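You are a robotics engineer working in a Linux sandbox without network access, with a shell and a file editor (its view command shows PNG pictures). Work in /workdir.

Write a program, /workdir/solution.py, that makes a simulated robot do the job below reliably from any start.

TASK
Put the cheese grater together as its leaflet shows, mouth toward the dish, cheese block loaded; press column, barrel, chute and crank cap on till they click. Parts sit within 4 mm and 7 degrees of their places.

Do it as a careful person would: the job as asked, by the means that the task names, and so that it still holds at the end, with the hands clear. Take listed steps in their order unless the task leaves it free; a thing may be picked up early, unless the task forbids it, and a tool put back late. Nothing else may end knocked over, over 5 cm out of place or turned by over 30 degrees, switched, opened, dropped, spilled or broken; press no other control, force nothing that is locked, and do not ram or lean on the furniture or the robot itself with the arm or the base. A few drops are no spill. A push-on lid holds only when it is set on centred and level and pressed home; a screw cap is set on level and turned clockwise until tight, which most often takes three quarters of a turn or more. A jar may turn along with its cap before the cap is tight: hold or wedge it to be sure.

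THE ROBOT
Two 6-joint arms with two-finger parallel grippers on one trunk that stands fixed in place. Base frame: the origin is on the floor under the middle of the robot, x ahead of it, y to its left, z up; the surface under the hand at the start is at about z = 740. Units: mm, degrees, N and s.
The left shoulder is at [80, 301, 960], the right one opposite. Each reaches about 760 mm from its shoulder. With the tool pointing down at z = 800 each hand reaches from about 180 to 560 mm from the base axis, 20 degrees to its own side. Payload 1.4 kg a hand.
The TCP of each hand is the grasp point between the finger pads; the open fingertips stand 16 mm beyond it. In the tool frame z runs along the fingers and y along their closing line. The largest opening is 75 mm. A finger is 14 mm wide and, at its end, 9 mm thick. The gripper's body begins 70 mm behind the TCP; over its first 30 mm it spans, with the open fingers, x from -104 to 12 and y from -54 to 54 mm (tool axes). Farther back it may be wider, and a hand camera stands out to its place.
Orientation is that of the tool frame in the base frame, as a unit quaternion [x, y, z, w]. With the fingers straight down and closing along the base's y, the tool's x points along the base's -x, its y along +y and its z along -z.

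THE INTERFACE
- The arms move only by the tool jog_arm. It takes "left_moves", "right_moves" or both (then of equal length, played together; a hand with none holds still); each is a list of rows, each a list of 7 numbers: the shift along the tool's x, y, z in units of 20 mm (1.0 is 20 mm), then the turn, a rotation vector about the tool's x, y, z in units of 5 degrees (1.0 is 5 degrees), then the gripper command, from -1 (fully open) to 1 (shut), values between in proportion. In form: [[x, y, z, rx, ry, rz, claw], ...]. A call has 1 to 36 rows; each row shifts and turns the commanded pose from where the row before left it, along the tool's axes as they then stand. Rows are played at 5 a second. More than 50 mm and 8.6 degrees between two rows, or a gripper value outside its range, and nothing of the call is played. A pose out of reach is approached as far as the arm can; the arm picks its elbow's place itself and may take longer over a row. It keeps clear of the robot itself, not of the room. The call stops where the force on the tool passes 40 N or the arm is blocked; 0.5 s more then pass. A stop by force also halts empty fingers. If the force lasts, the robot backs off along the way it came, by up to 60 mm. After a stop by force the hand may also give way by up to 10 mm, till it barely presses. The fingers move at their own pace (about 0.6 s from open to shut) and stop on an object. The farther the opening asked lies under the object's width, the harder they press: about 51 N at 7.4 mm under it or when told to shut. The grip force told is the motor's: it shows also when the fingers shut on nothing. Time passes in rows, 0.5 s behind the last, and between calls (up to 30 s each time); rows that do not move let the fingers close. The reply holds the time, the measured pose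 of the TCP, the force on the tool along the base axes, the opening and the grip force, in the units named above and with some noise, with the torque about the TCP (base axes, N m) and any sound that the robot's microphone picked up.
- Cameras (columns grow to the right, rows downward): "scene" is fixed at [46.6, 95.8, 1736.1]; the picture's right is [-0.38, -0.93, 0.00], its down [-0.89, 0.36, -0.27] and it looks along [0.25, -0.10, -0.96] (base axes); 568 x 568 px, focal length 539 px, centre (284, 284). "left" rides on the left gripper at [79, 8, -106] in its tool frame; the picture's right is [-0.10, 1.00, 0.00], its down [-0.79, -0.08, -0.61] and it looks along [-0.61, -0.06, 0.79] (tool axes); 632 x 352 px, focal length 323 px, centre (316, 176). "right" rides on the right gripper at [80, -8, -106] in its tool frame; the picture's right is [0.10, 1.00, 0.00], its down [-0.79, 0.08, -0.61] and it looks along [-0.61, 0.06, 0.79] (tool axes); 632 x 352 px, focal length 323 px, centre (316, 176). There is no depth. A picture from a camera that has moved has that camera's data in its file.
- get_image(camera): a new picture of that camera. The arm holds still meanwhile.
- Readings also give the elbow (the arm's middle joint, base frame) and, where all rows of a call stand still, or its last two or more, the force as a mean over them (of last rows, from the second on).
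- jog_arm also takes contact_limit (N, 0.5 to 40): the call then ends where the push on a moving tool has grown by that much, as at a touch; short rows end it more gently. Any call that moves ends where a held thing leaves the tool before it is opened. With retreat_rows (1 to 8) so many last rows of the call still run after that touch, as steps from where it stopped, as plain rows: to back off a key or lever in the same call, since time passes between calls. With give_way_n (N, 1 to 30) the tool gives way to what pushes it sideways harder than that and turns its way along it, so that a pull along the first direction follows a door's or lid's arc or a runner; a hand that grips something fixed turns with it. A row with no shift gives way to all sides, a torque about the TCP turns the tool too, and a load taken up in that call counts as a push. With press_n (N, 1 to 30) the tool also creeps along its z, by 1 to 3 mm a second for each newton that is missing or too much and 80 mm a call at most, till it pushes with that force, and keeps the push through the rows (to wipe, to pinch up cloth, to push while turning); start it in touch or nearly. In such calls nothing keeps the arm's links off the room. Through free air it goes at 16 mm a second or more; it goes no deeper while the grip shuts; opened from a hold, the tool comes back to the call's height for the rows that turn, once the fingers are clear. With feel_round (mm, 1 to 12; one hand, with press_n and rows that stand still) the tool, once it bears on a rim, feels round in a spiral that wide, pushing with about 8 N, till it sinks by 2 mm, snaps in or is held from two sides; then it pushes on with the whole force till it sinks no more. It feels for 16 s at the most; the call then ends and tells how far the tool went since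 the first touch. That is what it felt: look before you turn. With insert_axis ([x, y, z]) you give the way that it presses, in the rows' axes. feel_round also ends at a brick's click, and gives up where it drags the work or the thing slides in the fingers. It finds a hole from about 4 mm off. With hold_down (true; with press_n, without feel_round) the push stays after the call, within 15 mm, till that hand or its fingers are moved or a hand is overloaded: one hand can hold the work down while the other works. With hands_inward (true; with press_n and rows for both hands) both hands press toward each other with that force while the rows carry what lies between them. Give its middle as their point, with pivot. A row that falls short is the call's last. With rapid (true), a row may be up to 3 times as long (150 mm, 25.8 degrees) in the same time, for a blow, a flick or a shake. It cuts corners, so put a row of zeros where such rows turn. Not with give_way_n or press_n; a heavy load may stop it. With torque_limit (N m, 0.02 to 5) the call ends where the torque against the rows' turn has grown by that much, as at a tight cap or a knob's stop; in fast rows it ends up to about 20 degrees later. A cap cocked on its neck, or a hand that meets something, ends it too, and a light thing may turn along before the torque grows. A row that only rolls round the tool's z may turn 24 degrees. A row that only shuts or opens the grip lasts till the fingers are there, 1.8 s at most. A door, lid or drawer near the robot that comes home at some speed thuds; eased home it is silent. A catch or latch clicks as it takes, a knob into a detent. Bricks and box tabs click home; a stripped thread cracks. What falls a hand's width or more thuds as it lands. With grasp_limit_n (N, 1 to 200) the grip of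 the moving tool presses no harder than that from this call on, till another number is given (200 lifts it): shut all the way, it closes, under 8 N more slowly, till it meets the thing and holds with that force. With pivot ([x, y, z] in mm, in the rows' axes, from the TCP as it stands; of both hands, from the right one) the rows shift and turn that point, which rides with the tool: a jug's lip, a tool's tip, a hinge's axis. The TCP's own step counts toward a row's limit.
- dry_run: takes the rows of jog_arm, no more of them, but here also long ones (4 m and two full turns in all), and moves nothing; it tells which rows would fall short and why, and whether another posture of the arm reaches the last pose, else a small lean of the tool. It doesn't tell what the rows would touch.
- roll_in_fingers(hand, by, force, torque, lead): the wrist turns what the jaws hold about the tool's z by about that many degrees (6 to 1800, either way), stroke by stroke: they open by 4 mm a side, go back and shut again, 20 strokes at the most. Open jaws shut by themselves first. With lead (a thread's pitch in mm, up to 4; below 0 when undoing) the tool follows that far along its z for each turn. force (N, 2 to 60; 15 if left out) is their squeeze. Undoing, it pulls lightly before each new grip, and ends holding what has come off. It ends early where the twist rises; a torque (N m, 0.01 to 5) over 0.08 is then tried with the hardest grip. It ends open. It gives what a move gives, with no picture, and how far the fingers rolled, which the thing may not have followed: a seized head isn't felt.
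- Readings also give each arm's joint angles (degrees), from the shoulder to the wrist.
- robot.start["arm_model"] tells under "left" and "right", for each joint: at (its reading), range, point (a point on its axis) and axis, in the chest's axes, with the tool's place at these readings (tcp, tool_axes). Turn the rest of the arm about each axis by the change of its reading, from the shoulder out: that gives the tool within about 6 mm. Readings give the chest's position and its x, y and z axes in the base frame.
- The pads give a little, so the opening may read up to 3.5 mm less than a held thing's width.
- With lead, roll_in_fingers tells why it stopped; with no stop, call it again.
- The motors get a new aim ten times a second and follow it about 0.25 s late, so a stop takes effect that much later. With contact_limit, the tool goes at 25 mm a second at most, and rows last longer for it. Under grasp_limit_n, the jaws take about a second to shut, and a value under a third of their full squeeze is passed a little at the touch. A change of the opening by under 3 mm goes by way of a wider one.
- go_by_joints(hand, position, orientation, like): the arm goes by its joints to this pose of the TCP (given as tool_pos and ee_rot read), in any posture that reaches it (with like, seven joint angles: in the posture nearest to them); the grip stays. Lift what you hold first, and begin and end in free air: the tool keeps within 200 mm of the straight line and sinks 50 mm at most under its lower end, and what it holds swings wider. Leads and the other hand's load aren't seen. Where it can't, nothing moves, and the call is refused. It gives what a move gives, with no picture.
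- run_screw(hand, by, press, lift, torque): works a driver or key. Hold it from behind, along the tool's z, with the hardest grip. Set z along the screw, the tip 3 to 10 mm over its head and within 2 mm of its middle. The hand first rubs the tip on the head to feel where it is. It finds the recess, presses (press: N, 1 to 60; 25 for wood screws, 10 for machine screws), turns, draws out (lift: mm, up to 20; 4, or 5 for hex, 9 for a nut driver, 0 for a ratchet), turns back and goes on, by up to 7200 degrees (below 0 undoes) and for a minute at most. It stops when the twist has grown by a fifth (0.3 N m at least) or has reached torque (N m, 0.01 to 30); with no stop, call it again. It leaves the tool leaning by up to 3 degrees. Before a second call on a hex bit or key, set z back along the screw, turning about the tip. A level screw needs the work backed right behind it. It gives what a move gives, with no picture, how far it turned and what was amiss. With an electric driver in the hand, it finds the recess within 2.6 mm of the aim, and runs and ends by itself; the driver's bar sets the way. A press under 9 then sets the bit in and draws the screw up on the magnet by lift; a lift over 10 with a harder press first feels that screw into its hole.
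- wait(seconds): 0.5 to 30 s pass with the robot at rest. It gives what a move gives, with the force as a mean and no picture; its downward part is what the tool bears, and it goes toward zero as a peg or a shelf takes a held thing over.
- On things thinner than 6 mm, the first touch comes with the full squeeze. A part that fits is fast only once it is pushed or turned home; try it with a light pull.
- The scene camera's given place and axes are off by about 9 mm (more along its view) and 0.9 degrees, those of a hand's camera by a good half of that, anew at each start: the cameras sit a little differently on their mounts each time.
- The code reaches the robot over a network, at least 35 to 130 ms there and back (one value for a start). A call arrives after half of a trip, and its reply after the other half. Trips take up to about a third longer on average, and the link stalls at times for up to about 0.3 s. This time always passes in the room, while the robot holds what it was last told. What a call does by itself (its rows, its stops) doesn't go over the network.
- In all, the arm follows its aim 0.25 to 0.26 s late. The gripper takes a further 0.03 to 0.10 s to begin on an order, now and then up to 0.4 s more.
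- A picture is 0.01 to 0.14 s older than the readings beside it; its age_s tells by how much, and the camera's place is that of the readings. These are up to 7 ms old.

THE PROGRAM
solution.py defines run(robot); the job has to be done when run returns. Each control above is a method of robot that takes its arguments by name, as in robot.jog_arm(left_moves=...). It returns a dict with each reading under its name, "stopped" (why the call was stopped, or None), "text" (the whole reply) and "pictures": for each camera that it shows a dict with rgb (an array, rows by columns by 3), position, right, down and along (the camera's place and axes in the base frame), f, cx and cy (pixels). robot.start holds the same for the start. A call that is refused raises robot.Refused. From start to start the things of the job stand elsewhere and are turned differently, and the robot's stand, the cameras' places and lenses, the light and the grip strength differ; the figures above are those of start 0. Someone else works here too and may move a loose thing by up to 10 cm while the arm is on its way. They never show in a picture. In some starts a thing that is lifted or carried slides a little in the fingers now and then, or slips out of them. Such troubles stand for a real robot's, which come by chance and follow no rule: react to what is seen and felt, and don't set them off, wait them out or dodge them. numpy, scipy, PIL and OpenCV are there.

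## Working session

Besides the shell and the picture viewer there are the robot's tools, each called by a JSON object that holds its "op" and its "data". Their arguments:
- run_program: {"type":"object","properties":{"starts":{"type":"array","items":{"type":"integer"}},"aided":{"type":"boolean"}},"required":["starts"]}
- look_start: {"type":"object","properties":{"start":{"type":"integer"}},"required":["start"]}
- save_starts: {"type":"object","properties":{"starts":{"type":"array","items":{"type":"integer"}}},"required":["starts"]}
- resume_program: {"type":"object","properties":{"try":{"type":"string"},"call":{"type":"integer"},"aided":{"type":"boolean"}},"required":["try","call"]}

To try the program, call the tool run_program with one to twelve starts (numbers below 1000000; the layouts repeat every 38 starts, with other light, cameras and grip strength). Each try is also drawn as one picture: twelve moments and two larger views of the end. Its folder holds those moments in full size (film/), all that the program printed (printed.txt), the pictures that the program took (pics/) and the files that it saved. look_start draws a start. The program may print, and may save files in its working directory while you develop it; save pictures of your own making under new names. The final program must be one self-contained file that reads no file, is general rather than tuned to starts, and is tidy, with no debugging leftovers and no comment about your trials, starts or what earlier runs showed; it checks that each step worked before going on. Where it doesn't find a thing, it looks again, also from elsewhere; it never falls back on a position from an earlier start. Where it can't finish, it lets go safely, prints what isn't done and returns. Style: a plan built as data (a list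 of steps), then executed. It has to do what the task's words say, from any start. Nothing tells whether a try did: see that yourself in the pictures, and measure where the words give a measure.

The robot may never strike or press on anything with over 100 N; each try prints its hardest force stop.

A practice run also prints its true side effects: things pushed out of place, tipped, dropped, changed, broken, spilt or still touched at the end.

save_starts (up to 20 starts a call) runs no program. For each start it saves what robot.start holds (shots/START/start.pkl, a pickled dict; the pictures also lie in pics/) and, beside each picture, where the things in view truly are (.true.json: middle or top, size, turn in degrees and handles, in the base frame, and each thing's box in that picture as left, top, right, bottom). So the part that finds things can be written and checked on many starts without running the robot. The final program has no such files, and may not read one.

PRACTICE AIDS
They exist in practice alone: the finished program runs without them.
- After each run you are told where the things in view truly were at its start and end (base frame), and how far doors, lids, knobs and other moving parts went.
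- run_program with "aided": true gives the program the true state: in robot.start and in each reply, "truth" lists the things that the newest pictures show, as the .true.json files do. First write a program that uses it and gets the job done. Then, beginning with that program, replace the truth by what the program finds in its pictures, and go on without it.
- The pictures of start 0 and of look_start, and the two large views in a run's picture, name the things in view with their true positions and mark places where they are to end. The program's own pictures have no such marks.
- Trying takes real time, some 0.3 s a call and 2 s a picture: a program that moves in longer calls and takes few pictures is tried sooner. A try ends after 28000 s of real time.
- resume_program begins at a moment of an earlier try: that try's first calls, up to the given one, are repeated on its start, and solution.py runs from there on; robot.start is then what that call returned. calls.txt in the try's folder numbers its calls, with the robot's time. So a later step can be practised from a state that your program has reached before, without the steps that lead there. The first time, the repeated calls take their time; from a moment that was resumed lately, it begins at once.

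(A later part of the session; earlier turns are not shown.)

```bash
cd /workdir; cat src/a_geometry.py src/b_shape.py src/c_parts.py
```

```text
# ---------------------------------------------------------------- poses
# A pose is a 4 x 4 matrix; a step is a shift (mm) and a rotation vector (degrees).

X, Y, Z = np.eye(3)
HERE = np.eye(4)
DOWN = np.diag([-1.0, 1.0, -1.0, 1.0])
TABLE = 740.0


def unit(v):
    v = np.asarray(v, float)
    return v / np.maximum(norm(v, axis=-1, keepdims=True), 1e-12)


def pose(position=(0, 0, 0), rotation=np.eye(3)):
    T = np.zeros(np.broadcast_shapes(np.shape(position)[:-1], np.shape(rotation)[:-2]) + (4, 4))
    T[..., :3, :3], T[..., :3, 3], T[..., 3, 3] = rotation, position, 1
    return T


def turning(vectors):
    matrices = Rotation.from_rotvec(np.radians(vectors).reshape(-1, 3)).as_matrix()
    return matrices.reshape(np.shape(vectors)[:-1] + (3, 3))


def shift(x=0.0, y=0.0, z=0.0):
    return pose(np.stack(np.broadcast_arrays(x, y, z), -1))


def spin(axis, degrees):
    return pose(rotation=turning(np.multiply.outer(degrees, axis)))


def apply(T, points):
    if np.ndim(points) == 1:
        return T[..., :3, :3] @ points + T[..., :3, 3]
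    return points @ np.swapaxes(T[..., :3, :3], -1, -2) + T[..., None, :3, 3]


def from_step(step):
    step = np.asarray(step, float)
    return pose(step[..., :3], turning(step[..., 3:]))


def to_step(T):
    return np.r_[T[:3, 3], np.degrees(Rotation.from_matrix(T[:3, :3]).as_rotvec())]


def apart(A, B):
    """Distance and angle between poses."""
    cosine = (np.sum(A[..., :3, :3] * B[..., :3, :3], (-1, -2)) - 1) / 2
    return norm(A[..., :3, 3] - B[..., :3, 3], axis=-1), np.degrees(np.arccos(np.clip(cosine, -1, 1)))


def adjoint(T):
    """Carries a small step from a frame into the frame in which that one has pose T."""
    R, p = T[:3, :3], T[:3, 3]
    A = np.zeros((6, 6))
    A[:3, :3] = A[3:, 3:] = R
    A[:3, 3:] = np.radians(np.cross(p, R.T).T)
    return A


def standing(x, y, yaw):
    return shift(x, y, TABLE) @ spin(Z, yaw)


def yaw_of(T):
    return np.degrees(np.arctan2(T[..., 1, 0], T[..., 0, 0]))


def lean_of(T):
    return np.degrees(np.arccos(np.clip(T[..., 2, 2], -1, 1)))


def spokes(count):
    return apply(spin(Z, np.arange(count) * 360 / count), X)


def grid(*axes):
    return np.stack(np.meshgrid(*axes, indexing="ij"), -1).reshape(-1, len(axes))


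# ---------------------------------------------------------------- the arms' linkage

SIDES = {"left": 1, "right": -1}
LOWEST = np.array([-148.0, -88, 2, -88, 2, -118])
HIGHEST = np.array([173.0, 118, 175, 88, 178, 118])
UPPER_ARM, FOREARM, WRIST, HAND = np.array([[0, 0, 264], [-60, 0, 245], [0, 0, 74], [44, 0, 166.3]])


def shoulder(side):
    return np.array([60.0, 300.0 * side, 960.0])


def joint_axes(side):
    return np.array([-side * Z, Y, Y, Y, -side * X, -side * Z])


def linkage(side, q):
    """The frames of the six joints and of the TCP at these joint angles."""
    T, frames = HERE, []
    angles = np.moveaxis(q - np.array([0, 0, 0, 0, 90, 0]), -1, 0)
    for link, axis, angle in zip((shoulder(side), 20 * X, UPPER_ARM, FOREARM, WRIST, 0 * X), joint_axes(side), angles):
        T = T @ pose(link, turning(np.multiply.outer(angle, axis)))
        frames.append(T)
    return frames + [T @ pose(HAND)]


def joints_for(side, T):
    """The joint angles that put the TCP at T; not a number where it is out of reach."""
    wrist = apply(T, -HAND) - shoulder(side)
    swing = np.arctan2(wrist[..., 1], wrist[..., 0])
    M = turning(np.multiply.outer(-np.degrees(swing), Z)) @ T[..., :3, :3]
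    lean = np.arcsin(np.clip(-M[..., 1, 2], -1, 1))
    pitch = (np.arctan2(M[..., 0, 2], M[..., 2, 2]) + 1) % (2 * np.pi) - 1
    roll = np.arctan2(M[..., 1, 0], M[..., 1, 1])
    out = norm(wrist[..., :2], axis=-1) - 20 - WRIST[2] * np.sin(pitch)
    up = wrist[..., 2] - WRIST[2] * np.cos(pitch)
    a, b = norm(UPPER_ARM), norm(FOREARM)
    cosine = (out ** 2 + up ** 2 - a * a - b * b) / (2 * a * b)
    bend = np.arccos(np.where(np.abs(cosine) < 1, cosine, np.nan))
    lift = np.arctan2(out, up) - np.arctan2(b * np.sin(bend), a + b * cosine)
    elbow = bend - np.arctan2(FOREARM[0], FOREARM[2])
    angles = [-side * swing, lift, elbow, pitch - lift - elbow, np.pi / 2 - side * lean, -side * roll]
    return np.degrees(np.stack(angles, -1))


def leeway(q):
    """Degrees left to the nearest joint stop, or to an arm that is stretched or a wrist that is lined up."""
    room = np.minimum(q - LOWEST - [0, 0, 24, 0, 8, 0], HIGHEST - q - [0, 0, 0, 0, 8, 0])
    return np.nan_to_num(room.min(-1), nan=-99)
# ---------------------------------------------------------------- shapes

class Shape:
    """A rigid thing as a camera sees it: solids that hide, and edges that show."""

    SPACING = 2.0

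    def __init__(self):
        self.solids = []
        self.creases = []
        self.cones = []
        self.blocks = []

    def crease(self, points, tangents, normal_a, normal_b, bevel):
        """A rounded convex edge between two faces; with a bevel of 0, any sharp edge."""
        points = np.asarray(points, float)
        t, a, b = (np.broadcast_to(unit(v), points.shape) for v in (tangents, normal_a, normal_b))
        centres = points - bevel * (a + b) / (1 + np.sum(a * b, 1, keepdims=True))
        self.creases.append(np.c_[centres, t, a, b, np.full(len(points), bevel)])

    def line(self, p, q, normal_a, normal_b, bevel):
        length = norm(q - p)
        count = max(1, int((length - 2 * bevel) / self.SPACING - 0.37))
        shares = 0.5 + (np.arange(count) - (count - 1) / 2) * min(self.SPACING / length, 1 / count)
        self.crease(p + shares[:, None] * (q - p), q - p, normal_a, normal_b, bevel)

    def prism(self, levels, at=HERE, bevel=0.6, hole=None, stands=False, rims=None):
        """A solid with rectangular sections (half x, half y, z), and a straight hole (half x, half y)."""
        signs = np.array([[1, -1], [1, 1], [-1, 1], [-1, -1]])
        loops = [apply(at, np.c_[signs * (hx, hy), np.full(4, z)]) for hx, hy, z in levels]
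        up = at[:3, 2]
        sides = [[unit(np.cross(low[(k + 1) % 4] - low[k], high[k] - low[k])) for k in range(4)]
                 for low, high in zip(loops, loops[1:])]
        faces = [[-up] * 4] + sides + [[up] * 4]
        for i, loop in enumerate(loops):
            for k in range(4):
                if i == 0 and stands:
                    self.line(loop[k], loop[(k + 1) % 4], up, faces[1][k], 0.0)
                elif rims is None or i in rims:
                    self.line(loop[k], loop[(k + 1) % 4], faces[i][k], faces[i + 1][k], bevel)
                if i < len(sides) and norm(loops[i + 1][k] - loop[k]) > 4:
                    self.line(loop[k], loops[i + 1][k], sides[i][k - 1], sides[i][k], bevel)
        holes = []
        if hole:
            bottom, top = levels[0][2], levels[-1][2]
            rim = apply(at, np.c_[signs * hole, np.full(4, top)])
            for k in range(4):
                self.line(rim[k], rim[(k + 1) % 4], up, -unit(np.cross(rim[(k + 1) % 4] - rim[k], up)), bevel)
            holes = [apply(at, [[*(s * hole), z] for s in signs for z in (bottom - 1, top + 1)])]
        self.solid(np.vstack(loops), holes)
        self.block(at, np.max(levels, 0)[:2], [level[2] for level in levels])

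    def lathe(self, profile, at=HERE, bevel=0.6, rims=None, bore=None, smooth=None):
        """A turned solid. Its profile (radius, z) runs outward, up, and in again; a bore is a convex profile."""
        profile = np.array(profile, float)
        steps = unit(np.diff(profile, axis=0))
        normals = np.c_[steps[:, 1], -steps[:, 0]]
        for i in range(1, len(profile) - 1) if rims is None else rims:
            radius, z = profile[i]
            count = max(8, int(2 * np.pi * radius / self.SPACING + 0.37))
            angles = np.arange(count) * 2 * np.pi / count
            out = np.c_[np.cos(angles), np.sin(angles), np.zeros(count)] @ at[:3, :3].T
            a, b = (out * n[0] + at[:3, 2] * n[1] for n in normals[i - 1:i + 1])
            convex = steps[i - 1, 0] * steps[i, 1] - steps[i - 1, 1] * steps[i, 0] > 0
            self.crease(apply(at, Z * z) + radius * out, np.cross(at[:3, 2], out), a, b, bevel * convex)
        for i in range(len(steps)) if smooth is None else smooth:
            if steps[i, 1] > 0.5:
                count = max(1, int((profile[i + 1, 1] - profile[i, 1]) / self.SPACING - 0.37))
                for share in (np.arange(count) + 0.5) / count:
                    radius, z = profile[i] + share * (profile[i + 1] - profile[i])
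                    self.cones.append(np.r_[apply(at, Z * z), at[:3, 2], radius, normals[i]])
        self.solid(self.swept(profile, at), [self.swept(np.array(bore, float), at, 1.01)] if bore else [])
        self.block(at, np.max(profile, 0)[:1], profile[:, 1])

    @staticmethod
    def swept(profile, at, scale=1.0):
        angles = np.arange(20) * np.pi / 10
        return apply(at, [[scale * r * np.cos(a), scale * r * np.sin(a), z] for r, z in profile for a in angles])

    def solid(self, corners, holes=()):
        planes = [np.unique(ConvexHull(c).equations.round(5), axis=0) for c in (corners, *holes)]
        self.solids.append((corners[ConvexHull(corners).vertices], planes))

    def block(self, at, widths, heights):
        """A box (two half widths) or a cylinder (a radius) to keep clear of."""
        self.blocks.append((inv(at @ shift(z=(min(heights) + max(heights)) / 2)), np.r_[widths, np.ptp(heights) / 2]))

    def distance(self, points):
        columns, nearest = points.reshape(-1, 3).T, np.inf
        for into, half in self.blocks:
            x, y, z = np.abs(into[:3, :3] @ columns + into[:3, 3:])
            beyond = np.array([x, y, z] if len(half) == 3 else [np.sqrt(x * x + y * y), z]) - half[:, None]
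            nearest = np.minimum(nearest, norm(np.maximum(beyond, 0), axis=0) + np.minimum(beyond.max(0), 0))
        return nearest.reshape(points.shape[:-1])

    @classmethod
    def joined(cls, placed):
        """One shape made of several, each with its pose."""
        whole = cls()
        for shape, at in placed:
            turn, creases, cones = at[:3, :3].T, shape.creases, shape.cones
            whole.creases.append(np.c_[apply(at, creases[:, :3]), creases[:, 3:12] @ np.kron(np.eye(3), turn), creases[:, 12]])
            whole.cones.extend(np.c_[apply(at, cones[:, :3]), cones[:, 3:6] @ turn, cones[:, 6:]])
            whole.solids += [(apply(at, corners), [planes @ inv(at) for planes in hulls]) for corners, hulls in shape.solids]
        return whole.done()

    def done(self):
        self.creases = np.vstack(self.creases)
        self.cones = np.array(self.cones).reshape(-1, 9)
        self.corners = np.vstack([corners for corners, _ in self.solids])
        self.middle = (self.corners.min(0) + self.corners.max(0)) / 2
        self.radius = norm(self.corners - self.middle, axis=1).max()
        self.balls = np.c_[self.creases[::5, :3], np.zeros(len(self.creases[::5]))]
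        return self

    def resting(self, turn):
        """The pose in which it touches a level face, turned like this, with its middle over the origin."""
        x, y, _ = np.moveaxis(apply(turn, self.middle), -1, 0)
        return shift(-x, -y, -apply(turn, self.corners)[..., 2].min(-1)) @ turn

    def edges(self, eye):
        """Points, tangents and steps off the surface of the edges seen from `eye`; which face it; which are outlines."""
        c, t, a, b, bevel = np.split(self.creases, [3, 6, 9, 12], axis=1)
        ray = unit(eye - c)
        front_a, front_b = np.sum(a * ray, 1) > 0, np.sum(b * ray, 1) > 0
        outline = front_a != front_b
        across = unit(np.cross(t, ray))
        across *= np.sign(np.sum(across * (a + b), 1, keepdims=True))
        normal = np.where(outline[:, None], across, unit(a + b))
        found = [(c + bevel * normal, t, normal * (0.5 + 0.45 * bevel), front_a | front_b, outline)]
        centre, axis, radius, slope = np.split(self.cones, [3, 6, 7], axis=1)
        along = np.sum((eye - centre) * axis, 1, keepdims=True)
        out = eye - centre - along * axis
        reach = np.maximum(norm(out, axis=1, keepdims=True), 1e-6)
        cosine = (radius - along * slope[:, 1:] / slope[:, :1]) / reach
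        shows = np.abs(cosine[:, 0]) < 0.98
        cosine = np.clip(cosine, -1, 1)
        for side in (1, -1):
            spoke = (cosine * out + side * np.sqrt(1 - cosine ** 2) * np.cross(axis, out)) / reach
            found.append((centre + radius * spoke, slope[:, :1] * axis - slope[:, 1:] * spoke,
                          0.5 * (slope[:, :1] * spoke + slope[:, 1:] * axis), shows, np.ones(len(centre), bool)))
        return [np.concatenate(column) for column in zip(*found)]

    def hides(self, eye, points, swell=0.0):
        """Which points lie behind this shape, seen from `eye`."""
        rays = points - eye
        hidden = np.zeros(len(points), bool)
        near = norm(np.cross(unit(rays), self.middle - eye), axis=1) < self.radius + swell
        if not near.any():
            return hidden
        rays = rays[near]
        thin = 0.3 / norm(rays, axis=1)
        for _, (outer, *holes) in self.solids:
            enter, leave = self.crossing(outer, eye, rays, swell)
            enter, leave = np.maximum(enter, 0), np.minimum(leave, 1)
            length = leave - enter
            for hole in holes:
                first, last = self.crossing(hole, eye, rays, -swell)
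                length = length - np.maximum(0, np.minimum(last, leave) - np.maximum(first, enter))
            hidden[near] |= length > thin
        return hidden

    @staticmethod
    def crossing(planes, eye, rays, swell):
        rate = rays @ planes[:, :3].T
        rate[rate == 0] = 1e-9
        share = (swell - planes[:, 3] - planes[:, :3] @ eye) / rate
        return np.where(rate < 0, share, -np.inf).max(1), np.where(rate > 0, share, np.inf).min(1)
# ---------------------------------------------------------------- the parts
# Each has its origin in the middle of the face that it stands on.

WOOD, RED, YELLOW, PALE, DARK, BLUE = range(6)


def catalogue():
    s = {name: Shape() for name in
         ("foot", "dish", "column", "barrel", "drum", "crank", "cap", "chute", "cheese", "pusher", "hopper", "square")}
    s["foot"].prism([(85, 50, 0), (85, 50, 17.1)], bevel=2.7)
    s["foot"].prism([(11, 11, 17.1), (11, 11, 33.7), (9, 9, 35.7)], shift(45), bevel=0.3, stands=True)
    s["foot"].lathe([(35, 17.1), (29.8, 17.1), (29.8, 13.1), (0, 13.1)], shift(-35.5), rims=[1])
    s["dish"].lathe([(0, 0), (25.3, 0), (36, 34), (32.9, 34), (24.8, 4.8), (0, 4.8)], bevel=1.0,
                    bore=[(24.8, 4.8), (33.2, 35)])
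    s["column"].prism([(17, 17, 0), (17, 17, 54)], bevel=0.7)
    s["column"].prism([(11, 11, 54), (11, 11, 67), (9, 9, 69)], bevel=0.3, stands=True)
    s["barrel"].lathe([(26.6, -27), (26.6, -32), (29.5, -32), (29.5, 32), (6.4, 32), (6.4, 28)],
                      shift(z=48) @ spin(Y, 90), bore=[(26.6, -33), (26.6, 28)])
    s["barrel"].prism([(19.8, 16.9, 68), (19.8, 16.9, 86)], shift(4), hole=(16.8, 13.9), rims=[1])
    s["barrel"].prism([(16.7, 16.2, 0), (16.7, 16.2, 28)], shift(4), rims=[0])
    s["drum"].lathe([(21.7, 9), (21.7, 0), (27.2, 0), (27.2, 9.7), (0, 9.7)])
    s["drum"].lathe([(0, 9.7), (25, 9.7), (25, 64.1), (25, 66.5), (22.7, 68.8), (0, 68.8)], bevel=0.3, rims=[2, 3, 4])
    s["drum"].lathe([(0, 68.8), (6, 68.8), (6, 76.3), (0, 76.3)])
    s["drum"].lathe([(0, 76.3), (4, 76.3), (4, 85), (0, 85)], rims=[], smooth=[])
    s["square"].SPACING, s["cap"].SPACING = 0.8, 1.3
    s["square"].prism([(4, 4, 76.3), (4, 4, 85)], bevel=0.3, stands=True)
    s["drum"].lathe([(0, 85), (3.4, 85), (3.4, 96), (0, 96)], bevel=1.0, rims=[2])
    s["crank"].prism([(11, 11, 0), (11, 11, 9.9)], shift(-25.2), hole=(4.4, 4.4))
    s["crank"].prism([(25.5, 8.1, 0), (25.5, 8.1, 5.8)], shift(9.4), bevel=1.0)
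    s["crank"].lathe([(0, 5.8), (5.3, 5.8), (10, 26.5), (8.5, 37.7), (0, 37.7)], shift(26.2), bevel=2.0, rims=[1, 3])
    s["cap"].lathe([(0, 0), (10.2, 0), (10.2, 14.7), (0, 14.7)], bevel=1.3)
    s["chute"].prism([(23.5, 20.4, 0), (23.5, 20.4, 42.8)], hole=(16.9, 13.9))
    s["cheese"].prism([(14.9, 11.9, 0), (14.9, 11.9, 35.9)], bevel=1.3)
    s["pusher"].prism([(15.8, 13.1, 0), (15.8, 13.1, 51.3)], rims=[0])
    s["pusher"].prism([(21.8, 18.8, 50.3), (21.8, 18.8, 61.6)], bevel=3.2)
    s["hopper"].lathe([(0, 0), (55, 0), (79, 60), (75, 60), (50, 3), (0, 3)], rims=[2, 3], smooth=[], bore=[(50, 3), (75.5, 61)])
    s["hopper"].block(shift(113), (37, 11), (0, 62))
    return {name: shape.done() for name, shape in s.items()}


# For each: the colours that its mark shows, the main one first; its other colours; the mark, a level ring
# (x, y, z, radius); the turn after which it looks the same; the share of its edges that a picture should bear out.
LOOKS = {
    "foot": ((DARK,), (PALE, BLUE), (0, 0, 17, 28), 360, 0.62),
    "hopper": ((PALE, WOOD, DARK, BLUE), (), (0, 0, 60, 40), 1, 0.55),
    "barrel": ((RED,), (DARK,), (0, 0, 55, 22), 360, 0.58),
    "drum": ((PALE,), (WOOD, DARK), (0, 0, 69, 17), 1, 0.5),
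    "dish": ((PALE,), (BLUE, DARK), (0, 0, 34, 22), 1, 0.55),
    "pusher": ((RED,), (), (0, 0, 58, 14), 180, 0.6),
    "chute": ((PALE,), (WOOD, DARK), (0, 0, 43, 19), 180, 0.58),
    "column": ((PALE,), (WOOD, DARK), (0, 0, 62, 8), 90, 0.48),
    "cheese": ((YELLOW,), (), (0, 0, 28, 8), 180, 0.67),
    "crank": ((RED,), (PALE, DARK), (26.2, 0, 30, 5), 360, 0.62),
    "cap": ((RED,), (), (0, 0, 12, 6), 1, 0.65),
}

# The turns (rotation vectors) by which each may come to lie when it is not upright.
TOPPLES = {
    "barrel": [(73, 0, 0), (-73, 0, 0), (109, 0, 0), (-109, 0, 0), (0, 90, 0), (0, -90, 0), (180, 0, 0)],
    "drum": [(0, 92.2, 0)],
    "dish": [(180, 0, 0), (0, 72.5, 0)],
    "pusher": [(83.5, 0, 0), (0, 83.2, 0), (180, 0, 0)],
    "chute": [(90, 0, 0), (0, 90, 0), (180, 0, 0)],
    "column": [(0, 90, 0)],
    "cheese": [(90, 0, 0), (0, 90, 0)],
    "crank": [(87, 5, 0), (-87, 5, 0), (0, -152.7, 0), (0, 87, 0)],
    "cap": [(0, 90, 0), (180, 0, 0)],
}

# A finger's outline in the tool frame, from its inner face outward: along its back, and along the far edge of its pad.
FINGER_BACK = np.array([[6.6, 2.1, 14], [7.25, 2.3, 10], [7.45, 3.2, 4], [7.43, 4.67, -4], [7.34, 6.05, -12],
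                        [7.77, 8.59, -20], [7.71, 12.08, -28], [7.75, 15.36, -36], [7.73, 18.73, -44], [8.03, 21.7, -52]])
FINGER_EDGE = np.array([[-5.19, 0, 14], [-9.94, 0, 10], [-15.22, 0, 4], [-21.02, 0, -4], [-25.93, 0, -12],
                        [-31.13, 0, -20], [-36.29, 0, -28], [-41.76, 0, -36], [-47.76, 0, -44]])
FINGER_TIP = np.array([[5.3, 0.3, 16], [5.3, 1.7, 16]])


def both_fingers(points, gap):
    return [(points + Y * gap / 2) * (1, side, 1) for side in (1, -1)]


def finger_shape(gap):
    shape = Shape()
    for outline in (FINGER_BACK, FINGER_EDGE, FINGER_TIP):
        for points in both_fingers(outline, gap):
            for p, q in zip(points, points[1:]):
                shape.line(p, q, X, -Z, 0.0)
    shape.solid(grid((-9, -8), (0, 1), (-80, -79)))
    return shape.done()
```

```bash
cd /workdir; cat src/d_view.py src/e_belief.py src/f_scene.py
```

```text
# ---------------------------------------------------------------- pictures

OPPONENT = np.array([[0.33, 0.34, 0.33], [0.7, 0.0, -0.7], [0.6, -1.0, 0.4]], np.float32)


def grown(mask, pixels):
    return cv2.dilate(mask, cv2.getStructuringElement(cv2.MORPH_ELLIPSE, (2 * pixels + 1,) * 2))


class View:
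    """One picture, its edge strengths, and what stands between the camera and the scene."""

    def __init__(self, rgb, f, centre):
        self.rgb, self.f, self.centre = np.ascontiguousarray(rgb), f, np.asarray(centre, float)
        self.size = np.array(rgb.shape[1::-1])
        smooth = cv2.GaussianBlur(self.rgb.astype(np.float32), (0, 0), 0.7)
        colour = smooth @ OPPONENT.T
        dx, dy = (cv2.Scharr(colour, cv2.CV_32F, *order) / 32 for order in ((1, 0), (0, 1)))
        light = cv2.GaussianBlur(smooth.max(2), (0, 0), 3) + 40
        self.tensor = np.dstack([(dx * dx).sum(2), (dx * dy).sum(2), (dy * dy).sum(2)]) / light[..., None] ** 2
        self.blocked = np.pad(np.zeros(self.size[::-1] - 2, np.uint8), 1, constant_values=1)
        self.colours, self.screens = self.sort_colours(np.log(smooth + 8)), []

    @staticmethod
    def sort_colours(logs):
        """Each pixel's colour, judged against the table's wood."""
        tints = np.dstack([logs[..., 0] - logs[..., 1], logs[..., 1] - logs[..., 2], logs[..., 1]])
        wood, some = np.array([0.25, 0.30, 4.9]), tints[::4, ::4].reshape(-1, 3)
        for width in (0.13, 0.09):
            alike = some[np.all(np.abs(some - wood) < (width, width, 0.8), 1)]
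            if len(alike) > 400:
                wood = np.median(alike, 0)
        red, yellow, light = np.moveaxis(tints - wood, -1, 0)
        warmth = red + yellow
        tests = [red - 0.6 * yellow > 0.27, yellow > 0.22, warmth < -0.64,
                 (light < -0.9) | (light < -0.42) & (warmth < -0.22), warmth < -0.16]
        return np.select(tests, [RED, YELLOW, BLUE, DARK, PALE], WOOD).astype(np.uint8)

    def shrunk(self, times):
        def shrink(image):
            return cv2.resize(image, None, fx=1 / times, fy=1 / times, interpolation=cv2.INTER_AREA)
        small = View(shrink(self.rgb), self.f / times, (self.centre + 0.5) / times - 0.5)
        small.blocked = shrink(self.blocked * 255)
        return small

    def silhouette(self, placed):
        mask = np.zeros_like(self.blocked)
        for shape, seen_at in placed:
            for corners, _ in shape.solids:
                points = apply(seen_at, corners)
                pixels = np.rint(self.project(points[points[:, 2] > 10])).astype(np.int32)
                if len(pixels) > 2:
                    cv2.fillConvexPoly(mask, cv2.convexHull(pixels), 1)
        return mask

    @staticmethod
    def at(image, pixels):
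        u, v = (np.clip(pixels[..., k] + 0.5, 0, image.shape[1 - k] - 1).astype(np.intp) for k in (0, 1))
        return image[v, u]

    def block_fingers(self, tool_at, gap):
        """Leaves out the hand's own fingers and body."""
        outline = np.vstack([[[12, 26, -70], [9, 23, -60]], FINGER_BACK[::-1], FINGER_TIP[::-1], FINGER_EDGE, [[-95, 0, -70]]])
        plate = np.array([[12, 66, -70], [-104, 66, -70], [-104, -66, -70], [12, -66, -70]])
        for points in (*both_fingers(outline, gap), plate):
            cv2.fillPoly(self.blocked, [np.rint(self.project(apply(tool_at, points))).astype(np.int32)], 1)
        self.blocked = grown(self.blocked, 4)

    def project(self, points):
        scale = self.f / np.maximum(points[..., 2], 1.0)
        return np.stack([points[..., 0] * scale + self.centre[0], points[..., 1] * scale + self.centre[1]], -1)

    def ray(self, pixels):
        flat = (np.asarray(pixels, float) - self.centre) / self.f
        return np.concatenate([flat, np.ones(flat.shape[:-1] + (1,))], -1)

    def free(self, pixels):
        return self.at(self.blocked, pixels) == 0

    def edginess(self, points, sighting):
        """How many of a sighting's edges lie on edges of the picture, for each set of places of its points."""
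        pixels = self.project(points)
        strength = self.strength(pixels, sighting.normals) ** 2
        return (strength / (strength + 0.03 ** 2) * self.free(pixels)) @ np.where(sighting.outline, 1.0, 0.5)

    def strength(self, pixels, normals):
        """How sharply the colour changes along the normals, less the change across them."""
        at = pixels.astype(np.float32)
        g = cv2.remap(self.tensor, at[..., 0], at[..., 1], cv2.INTER_LINEAR)
        nx, ny = normals[..., 0], normals[..., 1]
        along = g[..., 0] * nx * nx + 2 * g[..., 1] * nx * ny + g[..., 2] * ny * ny
        return np.sqrt(np.maximum(along - 2.5 * (g[..., 0] + g[..., 2] - along), 0))


class Screen:
    """The balls of the other arm, in a camera's frame: they hide what lies behind them."""

    def __init__(self, balls):
        balls = balls[(balls[:, 3] > 0) & (balls[:, 2] > 0.5 * balls[:, 3] + 15)]
        self.centres, self.radii = balls[:, :3], 1.15 * balls[:, 3]
        self.solids = [(c + r * unit(np.cross(c, spokes(10))), None) for c, r in zip(self.centres, self.radii)]

    def hides(self, _eye, points):
        along = unit(points) @ self.centres.T
        return np.any((along < norm(points, axis=1)[:, None]) & (np.sum(self.centres ** 2, 1) - along ** 2 < self.radii ** 2), 1)


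class Sighting:
    """The edges of one shape in one picture, each with the picture's edges that lie near it."""

    def __init__(self, view, shape, seen_at, others=(), reach=6, most=400, whole=False):
        self.view = view
        eye = inv(seen_at)[:3, 3]
        points, tangents, outward, facing, outline = shape.edges(eye)
        there = apply(seen_at, points)
        pixels = view.project(there)
        along = view.project(there + tangents @ seen_at[:3, :3].T) - pixels
        index = np.flatnonzero(facing & (there[:, 2] > 20) & (norm(along, axis=1) * there[:, 2] > 0.3 * view.f))
        index = index[~shape.hides(eye, points[index] + outward[index])]
        possible = max(len(index), 1)
        index = index[whole | view.free(pixels[index])]
        for other, other_at in others:
            back = inv(other_at)
            index = index[~other.hides(back[:3, 3], apply(back, there[index] + outward[index] @ seen_at[:3, :3].T))]
        self.share = len(index) / possible
        index = index[::len(index) // most + 1]
        self.points, self.outline = points[index], outline[index]
        self.origins = pixels[index]
        self.normals = unit(along[index]) @ np.array([[0, 1], [-1, 0]])
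        self.offsets = self.peaks = np.zeros((len(index), 1))
        if len(index) and reach:
            self.search(reach)

    def search(self, reach):
        steps = np.arange(-reach - 1, reach + 1.01, 0.75)
        pixels = self.origins[:, None] + steps[:, None] * self.normals[:, None]
        s = self.view.strength(pixels, self.normals[:, None])
        low, mid, high = s[:, :-2], s[:, 1:-1], s[:, 2:]
        peak = (mid > low) & (mid >= high) & self.view.free(pixels[:, 1:-1])
        self.offsets = steps[1:-1] + 0.375 * np.clip((high - low) / np.maximum(2 * mid - low - high, 1e-9), -1, 1)
        self.peaks = peak * mid ** 2 / (mid ** 2 + 0.022 ** 2)

    def misses(self, seen_at):
        there = apply(seen_at, self.points)
        return there, self.offsets - np.sum((self.view.project(there) - self.origins) * self.normals, 1)[:, None]

    def equations(self, seen_at, blur):
        """Per edge point: the rate of its picture place by a step of the shape, its miss, and its weight."""
        there, miss = self.misses(seen_at)
        likely = self.peaks * np.exp(-0.5 * (miss / blur) ** 2)
        total = likely.sum(1)
        weight = np.where(self.outline, 1.0, 0.6) * total / (total + 0.25)
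        flat = there[:, :2] / there[:, 2:]
        push = np.c_[self.normals, -np.sum(self.normals * flat, 1)] * self.view.f / there[:, 2:] @ seen_at[:3, :3]
        return np.c_[push, np.radians(np.cross(self.points, push))], (likely * miss).sum(1) / (total + 1e-9), weight

    def support(self, seen_at):
        """The share of the visible edges that the picture bears out."""
        if not len(self.points):
            return 0.0
        hit = (self.peaks * np.exp(-0.5 * (self.misses(seen_at)[1] / 1.1) ** 2)).max(1)
        return np.average(hit, weights=np.where(self.outline, 1.0, 0.4))


class Match:
    """A shape's pose in a picture, fitted to the edges from a first guess."""

    STAGES = ((6, 2.5), (4, 1.3), (3, 0.8))

    def __init__(self, view, shape, expected, doubt, guess, others):
        self.seen_at, prior = guess, inv(doubt)
        for reach, blur in self.STAGES:
            self.sighting = Sighting(view, shape, self.seen_at, others, reach)
            for _ in range(4):
                rates, miss, weight = self.sighting.equations(self.seen_at, blur)
                weighted = rates.T * weight / (3 * blur ** 2)
                self.information, self.pull = weighted @ rates, weighted @ miss
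                off = to_step(inv(expected) @ self.seen_at)
                step = np.linalg.solve(prior + self.information, self.pull - prior @ off)
                self.seen_at = self.seen_at @ from_step(step)
                self.pull = self.pull - self.information @ step
        self.count = len(self.sighting.points)
        self.support = self.sighting.support(self.seen_at)
        self.surprise = off @ prior @ off
        self.merit = self.count * (self.support - 0.3) - self.surprise

    def evidence(self):
        """Information and pull, less what the shape's own small errors leave open."""
        ray = inv(self.seen_at)[:3, 3]
        errors = block_diag(0.12 ** 2 * np.eye(3) + 0.004 ** 2 * np.outer(ray, ray), 0.15 ** 2 * np.eye(3))
        damping = inv(np.eye(6) + self.information @ errors)
        return damping @ self.information, damping @ self.pull


def guesses(view, shape, expected, doubt, others, count=3):
    """The poses that the edges favour, on a grid along the directions of most doubt, each with its merit."""
    sighting = Sighting(view, shape, expected, others, reach=0, most=90)
    if len(sighting.points) < 10:
        return []
    root = np.linalg.cholesky(doubt)
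    _, spreads, axes = np.linalg.svd(sighting.equations(expected, 1.0)[0] @ root / np.sqrt(len(sighting.points)), False)
    spacing = max(1.5, (np.prod(6 * spreads[:4] + 1) / 6000) ** (1 / 3))
    ranges = [np.arange(-(3 * s // spacing), 3 * s // spacing + 1) * spacing / s for s in spreads[:4] + 1e-9]
    sigmas = grid(*ranges)
    sigmas = sigmas[norm(sigmas, axis=1) < 3.5]
    poses = expected @ from_step(sigmas @ axes[:4] @ root.T)
    merits = view.edginess(apply(poses, sighting.points), sighting) - 0.5 * np.sum(sigmas ** 2, 1)
    found = []
    while len(found) < count and merits.max() > -np.inf:
        best = merits.argmax()
        found.append((merits[best], poses[best]))
        merits[norm((sigmas - sigmas[best]) * spreads[:4], axis=1) < 4] = -np.inf
    return found


def best_match(view, shape, expected, doubt, others):
    found = guesses(view, shape, expected, doubt, others)
    matches = [Match(view, shape, expected, doubt, guess, others) for merit, guess in found if merit >= 0.8 * found[0][0]]
    return max(matches, key=lambda match: match.merit, default=None)


def colours_fit(view, part, seen_at, others, shades=()):
    """The shares of the part's colours and these shades inside its outline, and of its main colour and of wood round it."""
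    inside = view.silhouette([(part.shape, seen_at)])
    free = (view.blocked == 0) & (view.silhouette(others) == 0)
    within = view.colours[free & (grown(1 - inside, 2) == 0)]
    around = view.colours[free & (grown(inside, 6) > grown(inside, 2))]
    if min(len(within), len(around)) < 20:
        return 1.0, 0.0, 1.0
    return np.isin(within, part.colours + part.shades + shades).mean(), np.mean(around == part.colours[0]), np.mean(around == WOOD)


def on_level(view, camera, pixels, height):
    """Where the rays through these pixels meet a level plane."""
    rays = view.ray(pixels) @ camera[:3, :3].T
    return camera[:3, 3] + rays * (height - camera[2, 3]) / np.minimum(rays[:, 2:], -1e-3)


def candidates(view, camera, part, rest, others, allowed):
    """Poses on the table, best first, where the part's mark has its colour and its edges are borne out."""
    *mark, radius = part.mark if rest is HERE else np.multiply(part.mark, (1, 1, 0.6, 0.5))
    mark, seen = apply(rest, mark), inv(camera)
    scale = view.f / max(camera[2, 3] - TABLE, 140)
    times = int(np.clip(np.rint(part.shape.radius * scale / 36), 1, 3))
    small = view.shrunk(times)
    coloured = np.isin(view.colours, part.colours) & (view.silhouette(others) == 0) & (view.blocked == 0)
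    pixels = grid(*(np.arange(0, size, 1.5 * times) for size in view.size))
    pixels = pixels[view.at(cv2.blur(coloured.astype(np.float32), (int(3 * radius * scale) + 3,) * 2), pixels) > 0.12]
    spots = on_level(view, camera, pixels, TABLE + mark[2])
    ring = apply(spin(Z, np.arange(0, 360, 30)), X)
    spots = spots[allowed(spots) & (norm(spots - camera[:3, 3], axis=1) < 750)]
    spots = spots[view.at(coloured, view.project(apply(seen, spots[:, None] + radius * ring))).mean(1) > 0.55]
    around = view.project(apply(seen, spots[:, None] - Z * mark[2] + (part.shape.radius + 6) * ring))
    spots = spots[(view.at(view.colours, around) == WOOD).mean(1) > 0.35]
    found = []
    while len(spots):
        near = norm(spots - spots[0], axis=1) < 50 * times
        group, spots, tries = spots[near], spots[~near], []
        middle = group.mean(0)
        for yaw in np.arange(0, part.period if rest is HERE else 360, 7.5):
            there = pose(middle) @ spin(Z, yaw) @ pose(-mark) @ rest
            sighting = Sighting(small, part.shape, seen @ there, reach=0, most=60, whole=True)
            places = apply(seen @ there, sighting.points) + ((group - middle) @ seen[:3, :3].T)[:, None]
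            merits = small.edginess(places, sighting) / (len(sighting.points) + 1)
            tries.append((merits.max(), pose(group[merits.argmax()] - middle) @ there))
        found += sorted(tries, key=lambda entry: -entry[0])[:4]
    return [there for merit, there in sorted(found, key=lambda entry: -entry[0])[:7] if merit > 0.35]
# ---------------------------------------------------------------- what the robot believes

def spread(*deviations):
    return np.diag(np.square(deviations, dtype=float))


class Belief:
    """A Kalman filter over the errors of the arms, the cameras' mounts and the poses of the things."""

    def __init__(self):
        self.members, self.cov = [], np.zeros((0, 0))

    def enrol(self, member, spreads):
        self.members.append(member)
        self.cov = block_diag(self.cov, spread(*spreads))
        return slice(len(self.cov) - len(spreads), len(self.cov))

    def dismiss(self, member):
        """Takes out the member that was enrolled last."""
        self.members.remove(member)
        self.cov = self.cov[:member.slot.start, :member.slot.start]

    def forget(self, slot, doubt, kept=0.0):
        """Keeps only a share of what is known of these entries, and adds doubt."""
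        self.cov[slot] *= kept
        self.cov[:, slot] *= kept
        self.cov[slot, slot] += doubt

    def relation(self, viewer, body):
        """The pose of a body in the viewer's frame, and its rates by the entries of the filter."""
        seen_at = inv(viewer.world()) @ body.world()
        return seen_at, body.rates() - adjoint(inv(seen_at)) @ viewer.rates()

    def doubt(self, viewer, body):
        seen_at, rates = self.relation(viewer, body)
        return seen_at, rates @ self.cov @ rates.T

    def learn(self, viewer, body, seen_at, information, pull=np.zeros(6)):
        change = np.zeros(len(self.cov))
        for _ in range(3):
            expected, rates = self.relation(viewer, body)
            link = self.cov @ rates.T
            gain = link @ inv(np.eye(6) + information @ rates @ link)
            step = gain @ (pull + information @ (to_step(inv(expected) @ seen_at) + rates @ change)) - change
            for member in self.members:
                member.nudge(step[member.slot])
            change += step
        self.cov -= gain @ information @ link.T
        self.cov = (self.cov + self.cov.T) / 2


class Body:
    """A thing with an uncertain pose: on the table, or borne by a hand or by another thing."""

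    def __init__(self, belief):
        self.belief, self.bearer, self.local = belief, None, None
        self.slot = belief.enrol(self, np.ones(6))

    def put(self, bearer, local, doubt):
        self.bearer, self.local = bearer, local
        self.belief.forget(self.slot, doubt)

    def world(self):
        return self.bearer.world() @ self.local if self.bearer else self.local

    def rates(self):
        rates = adjoint(inv(self.local)) @ self.bearer.rates() if self.bearer else np.zeros((6, len(self.belief.cov)))
        rates[:, self.slot] += np.eye(6)
        return rates

    def nudge(self, step):
        if self.local is not None:
            self.local = self.local @ from_step(step)


class Part(Body):
    def __init__(self, belief, name, shape):
        super().__init__(belief)
        self.name, self.shape = name, shape
        self.colours, self.shades, self.mark, self.period, self.support = LOOKS[name]
        self.sightings = self.misses = 0
        self.rests, self.lay_at, self.last_place = [HERE], HERE, None

    def lose(self, toppled=False):
        """Gives up its pose; from now on it may be found lying, if it has toppled."""
        if self.known():
            self.last_place = self.world()[:2, 3]
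        self.bearer = self.local = None
        if toppled:
            self.rests = [HERE] + [self.shape.resting(pose(rotation=turning(turn))) for turn in TOPPLES.get(self.name, [])]

    def roll(self, degrees):
        """Turns the frame of a round part about its axis."""
        self.local = self.local @ spin(Z, degrees)
        into = adjoint(spin(Z, -degrees))
        self.belief.cov[self.slot] = into @ self.belief.cov[self.slot]
        self.belief.cov[:, self.slot] = self.belief.cov[:, self.slot] @ into.T

    def known(self):
        return self.local is not None and (not isinstance(self.bearer, Part) or self.bearer.known())

    def on(self, base):
        """Its pose on a part that bears it, or on itself; None if that one does not."""
        if self is base:
            return HERE
        below = self.bearer.on(base) if isinstance(self.bearer, Part) else None
        return None if below is None else below @ self.local

    def lay(self, there, distance, angle):
        """Puts it on the table, with doubt about its place and its turn."""
        into = adjoint(pose(rotation=there[:3, :3].T))
        tilt, self.lay_at = 0.1 if there[2, 2] > 0.99 else 2.0, there
        self.put(None, there, into @ spread(distance, distance, 0.5 * tilt + 0.05, tilt, tilt, angle) @ into.T)


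class Linkage:
    """Where a TCP truly is: the joints' readings, with the arm's stand, zeros, sag and play put right."""

    STAND, ZEROS, SAG, PLAY = (slice(k, k + 6) for k in (0, 6, 12, 18))
    USUAL = np.r_[0, 0, -1, 0, -0.65, 0, np.zeros(6), 0, 0.045, 0.03, 0.37, 0.22, 0, np.zeros(6)]
    SPREADS = np.array([[10, 5, 3, 0.4, 0.6, 0.3], [0.6, 0.7, 0.7, 2.5, 2, 2.2],
                        [0.01, 0.05, 0.05, 0.22, 0.22, 0.01], [0.1, 0.1, 0.1, 0.2, 0.2, 0.2]]).ravel()
    LINK_WEIGHTS = ((1, (0, 0, 132), 14.4), (2, (-30, 0, 122), 9.6), (3, (0, 0, 37), 4.6), (5, (0, 0, 56), 9.8))

    def __init__(self, belief, side):
        self.belief, self.side = belief, side
        self.errors, self.q, self.load = self.USUAL.copy(), np.zeros(6), np.zeros(6)
        self.slot = belief.enrol(self, self.SPREADS)
        self.nudge(0)

    def nudge(self, step):
        self.errors += step
        self.stand = pose(shoulder(self.side)) @ from_step(self.errors[self.STAND]) @ pose(-shoulder(self.side))
        self.frames = self.frames_at(self.q)

    def moved_to(self, q):
        kept = np.exp(-np.abs(q - self.q).max() / 8)
        self.errors[self.PLAY] *= kept
        doubt = spread(*self.SPREADS[self.PLAY]) * (1 - kept ** 2)
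        self.belief.forget(slice(self.slot.stop - 6, self.slot.stop), doubt, kept)
        self.q, self.load = q, self.load_at(q)
        self.nudge(0)

    def load_at(self, q):
        """The torque of the arm's own weight about each joint, N m."""
        frames = np.array(linkage(self.side, q))
        axes = np.einsum("kij,kj->ki", frames[:6, :3, :3], joint_axes(self.side))
        torques = np.zeros(6)
        for link, middle, weight in self.LINK_WEIGHTS:
            levers = apply(frames[link], middle) - frames[:link + 1, :3, 3]
            torques[:link + 1] += np.sum(np.cross(Z, levers) * axes[:link + 1], 1) * weight / 1000
        return torques

    def bend(self, load):
        return self.errors[self.ZEROS] + self.errors[self.SAG] * load + self.errors[self.PLAY]

    def frames_at(self, q):
        return [self.stand @ frame for frame in linkage(self.side, q + self.bend(self.load))]

    def joints_at(self, T):
        """About what the joints read when the TCP truly is at T."""
        return joints_for(self.side, inv(self.stand) @ T) - self.bend(self.load)

    def reading_at(self, T):
        """What the TCP reads when it truly is at T."""
        q = self.joints_at(T)
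        return linkage(self.side, q + self.bend(self.load) - self.bend(self.load_at(q)))[-1]

    def world(self):
        return self.frames[-1]

    def rates(self):
        into = inv(self.world())
        joints = np.array([adjoint(into @ frame)[:, 3:] @ axis for frame, axis in zip(self.frames, joint_axes(self.side))]).T
        rates = np.zeros((6, len(self.belief.cov)))
        rates[:, self.slot] = np.c_[adjoint(into @ pose(shoulder(self.side))), joints, joints * self.load, joints]
        return rates
# ---------------------------------------------------------------- the scene

ROLLS = np.arange(-45, 45, 2.0)


class Scene:
    """Keeps track of the parts in the pictures of the hands' cameras."""

    def __init__(self):
        self.belief = Belief()
        shapes = catalogue()
        self.parts = {name: Part(self.belief, name, shapes[name]) for name in LOOKS}
        self.square = shapes["square"]

    def known(self):
        return [part for part in self.parts.values() if part.known()]

    def study(self, view, camera, seek=()):
        """Brings the belief up to date with one picture; gives the matches of the parts that it shows."""
        def others(part, riders=()):
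            seen = inv(camera.world())
            return [(other.shape, seen @ other.world()) for other in self.known() if other not in (part, *riders)] + view.screens

        def extent(part):
            return len(Sighting(view, part.shape, inv(camera.world()) @ part.world(), reach=0).points)

        matches = {}
        for part in sorted(filter(extent, self.known()), key=extent, reverse=True):
            match = best_match(view, part.shape, *self.belief.doubt(camera, part), others(part))
            if match is None or match.count < (12 if part.bearer else 20):
                continue
            coloured = colours_fit(view, part, match.seen_at, others(part), (DARK,))[0] > 0.6
            DOUBT(part, match, colours_fit(view, part, match.seen_at, others(part), (DARK,))[0])  # dev
            if match.support > part.support + (-0.1 if coloured else 0.15) and match.surprise < 30:
                self.belief.learn(camera, part, match.seen_at, *match.evidence())
                part.sightings, part.misses, matches[part.name] = part.sightings + 1, 0, match
            elif match.sighting.share > 0.6:
                part.misses += 1
                gone = part.name != "hopper" and (part.misses > 1 or match.support < 0.3)
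                if part.bearer is None and (gone or part.sightings < 2):
                    part.lose()
        for part in self.parts.values():
            if part.local is None or part.name in seek:
                to_beat = matches[part.name].support + 0.04 if part.name in matches else 0
                riders = [other for other in self.parts.values() if other is not part and other.on(part) is not None]
                match = self.find(view, camera, part, riders, others(part, riders), to_beat)
                if match:
                    matches[part.name] = match
        return matches

    def square_scores(self, view, camera):
        """How well a picture bears out the edges of the drum's square, at each of ROLLS."""
        seen = inv(camera.world())
        others = [(part.shape, seen @ part.world()) for part in self.known()]
        nudges = np.c_[grid((-0.4, 0, 0.4), (-0.4, 0, 0.4)), np.zeros(9)]
        scores = np.zeros(len(ROLLS))
        for k, seen_at in enumerate(seen @ self.parts["drum"].world() @ spin(Z, ROLLS)):
            sighting = Sighting(view, self.square, seen_at, others, reach=0)
            if len(sighting.points) < 15:
                return 0 * scores
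            strength = view.strength(view.project(apply(seen_at, sighting.points) + nudges[:, None]), sighting.normals)
            scores[k] = (strength / (strength + 0.04)).mean(1).max()
        return scores - np.median(scores)

    def find(self, view, camera, part, riders, others, to_beat):
        """Searches the whole picture for a part that is on the table, with the parts that it bears."""
        def allowed(spots):
            return spots[:, 1] < -120 if part.name == "hopper" else spots[:, 1] > -300

        trial, best = Part(self.belief, part.name, part.shape), None
        if riders:
            trial.shape = Shape.joined([(each.shape, each.on(part)) for each in (part, *riders)])
            trial.colours, trial.support = (DARK, PALE, BLUE, RED), 0.55
        for there in (there for rest in part.rests for there in candidates(view, camera.world(), trial, rest, others, allowed)):
            trial.lay(there, 5, 6)
            expected, doubt = self.belief.doubt(camera, trial)
            match = Match(view, trial.shape, expected, doubt, expected, others)
            own, alike, wood = colours_fit(view, trial, match.seen_at, others)
            sound = match.sighting.share > 0.65 and match.support > trial.support and own > 0.7 and alike < 0.35 and wood > 0.3
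            DEBUG(part.name, there, match, own, alike, wood, sound)  # dev
            if sound and (best is None or match.support > best[0].support):
                best = match, there
        self.belief.dismiss(trial)
        if best and best[0].support > to_beat:
            match, there = best
            part.lay(there, 10, 10)
            self.belief.learn(camera, part, match.seen_at, *match.evidence())
            part.sightings, part.misses = 1, 0
            return match
```

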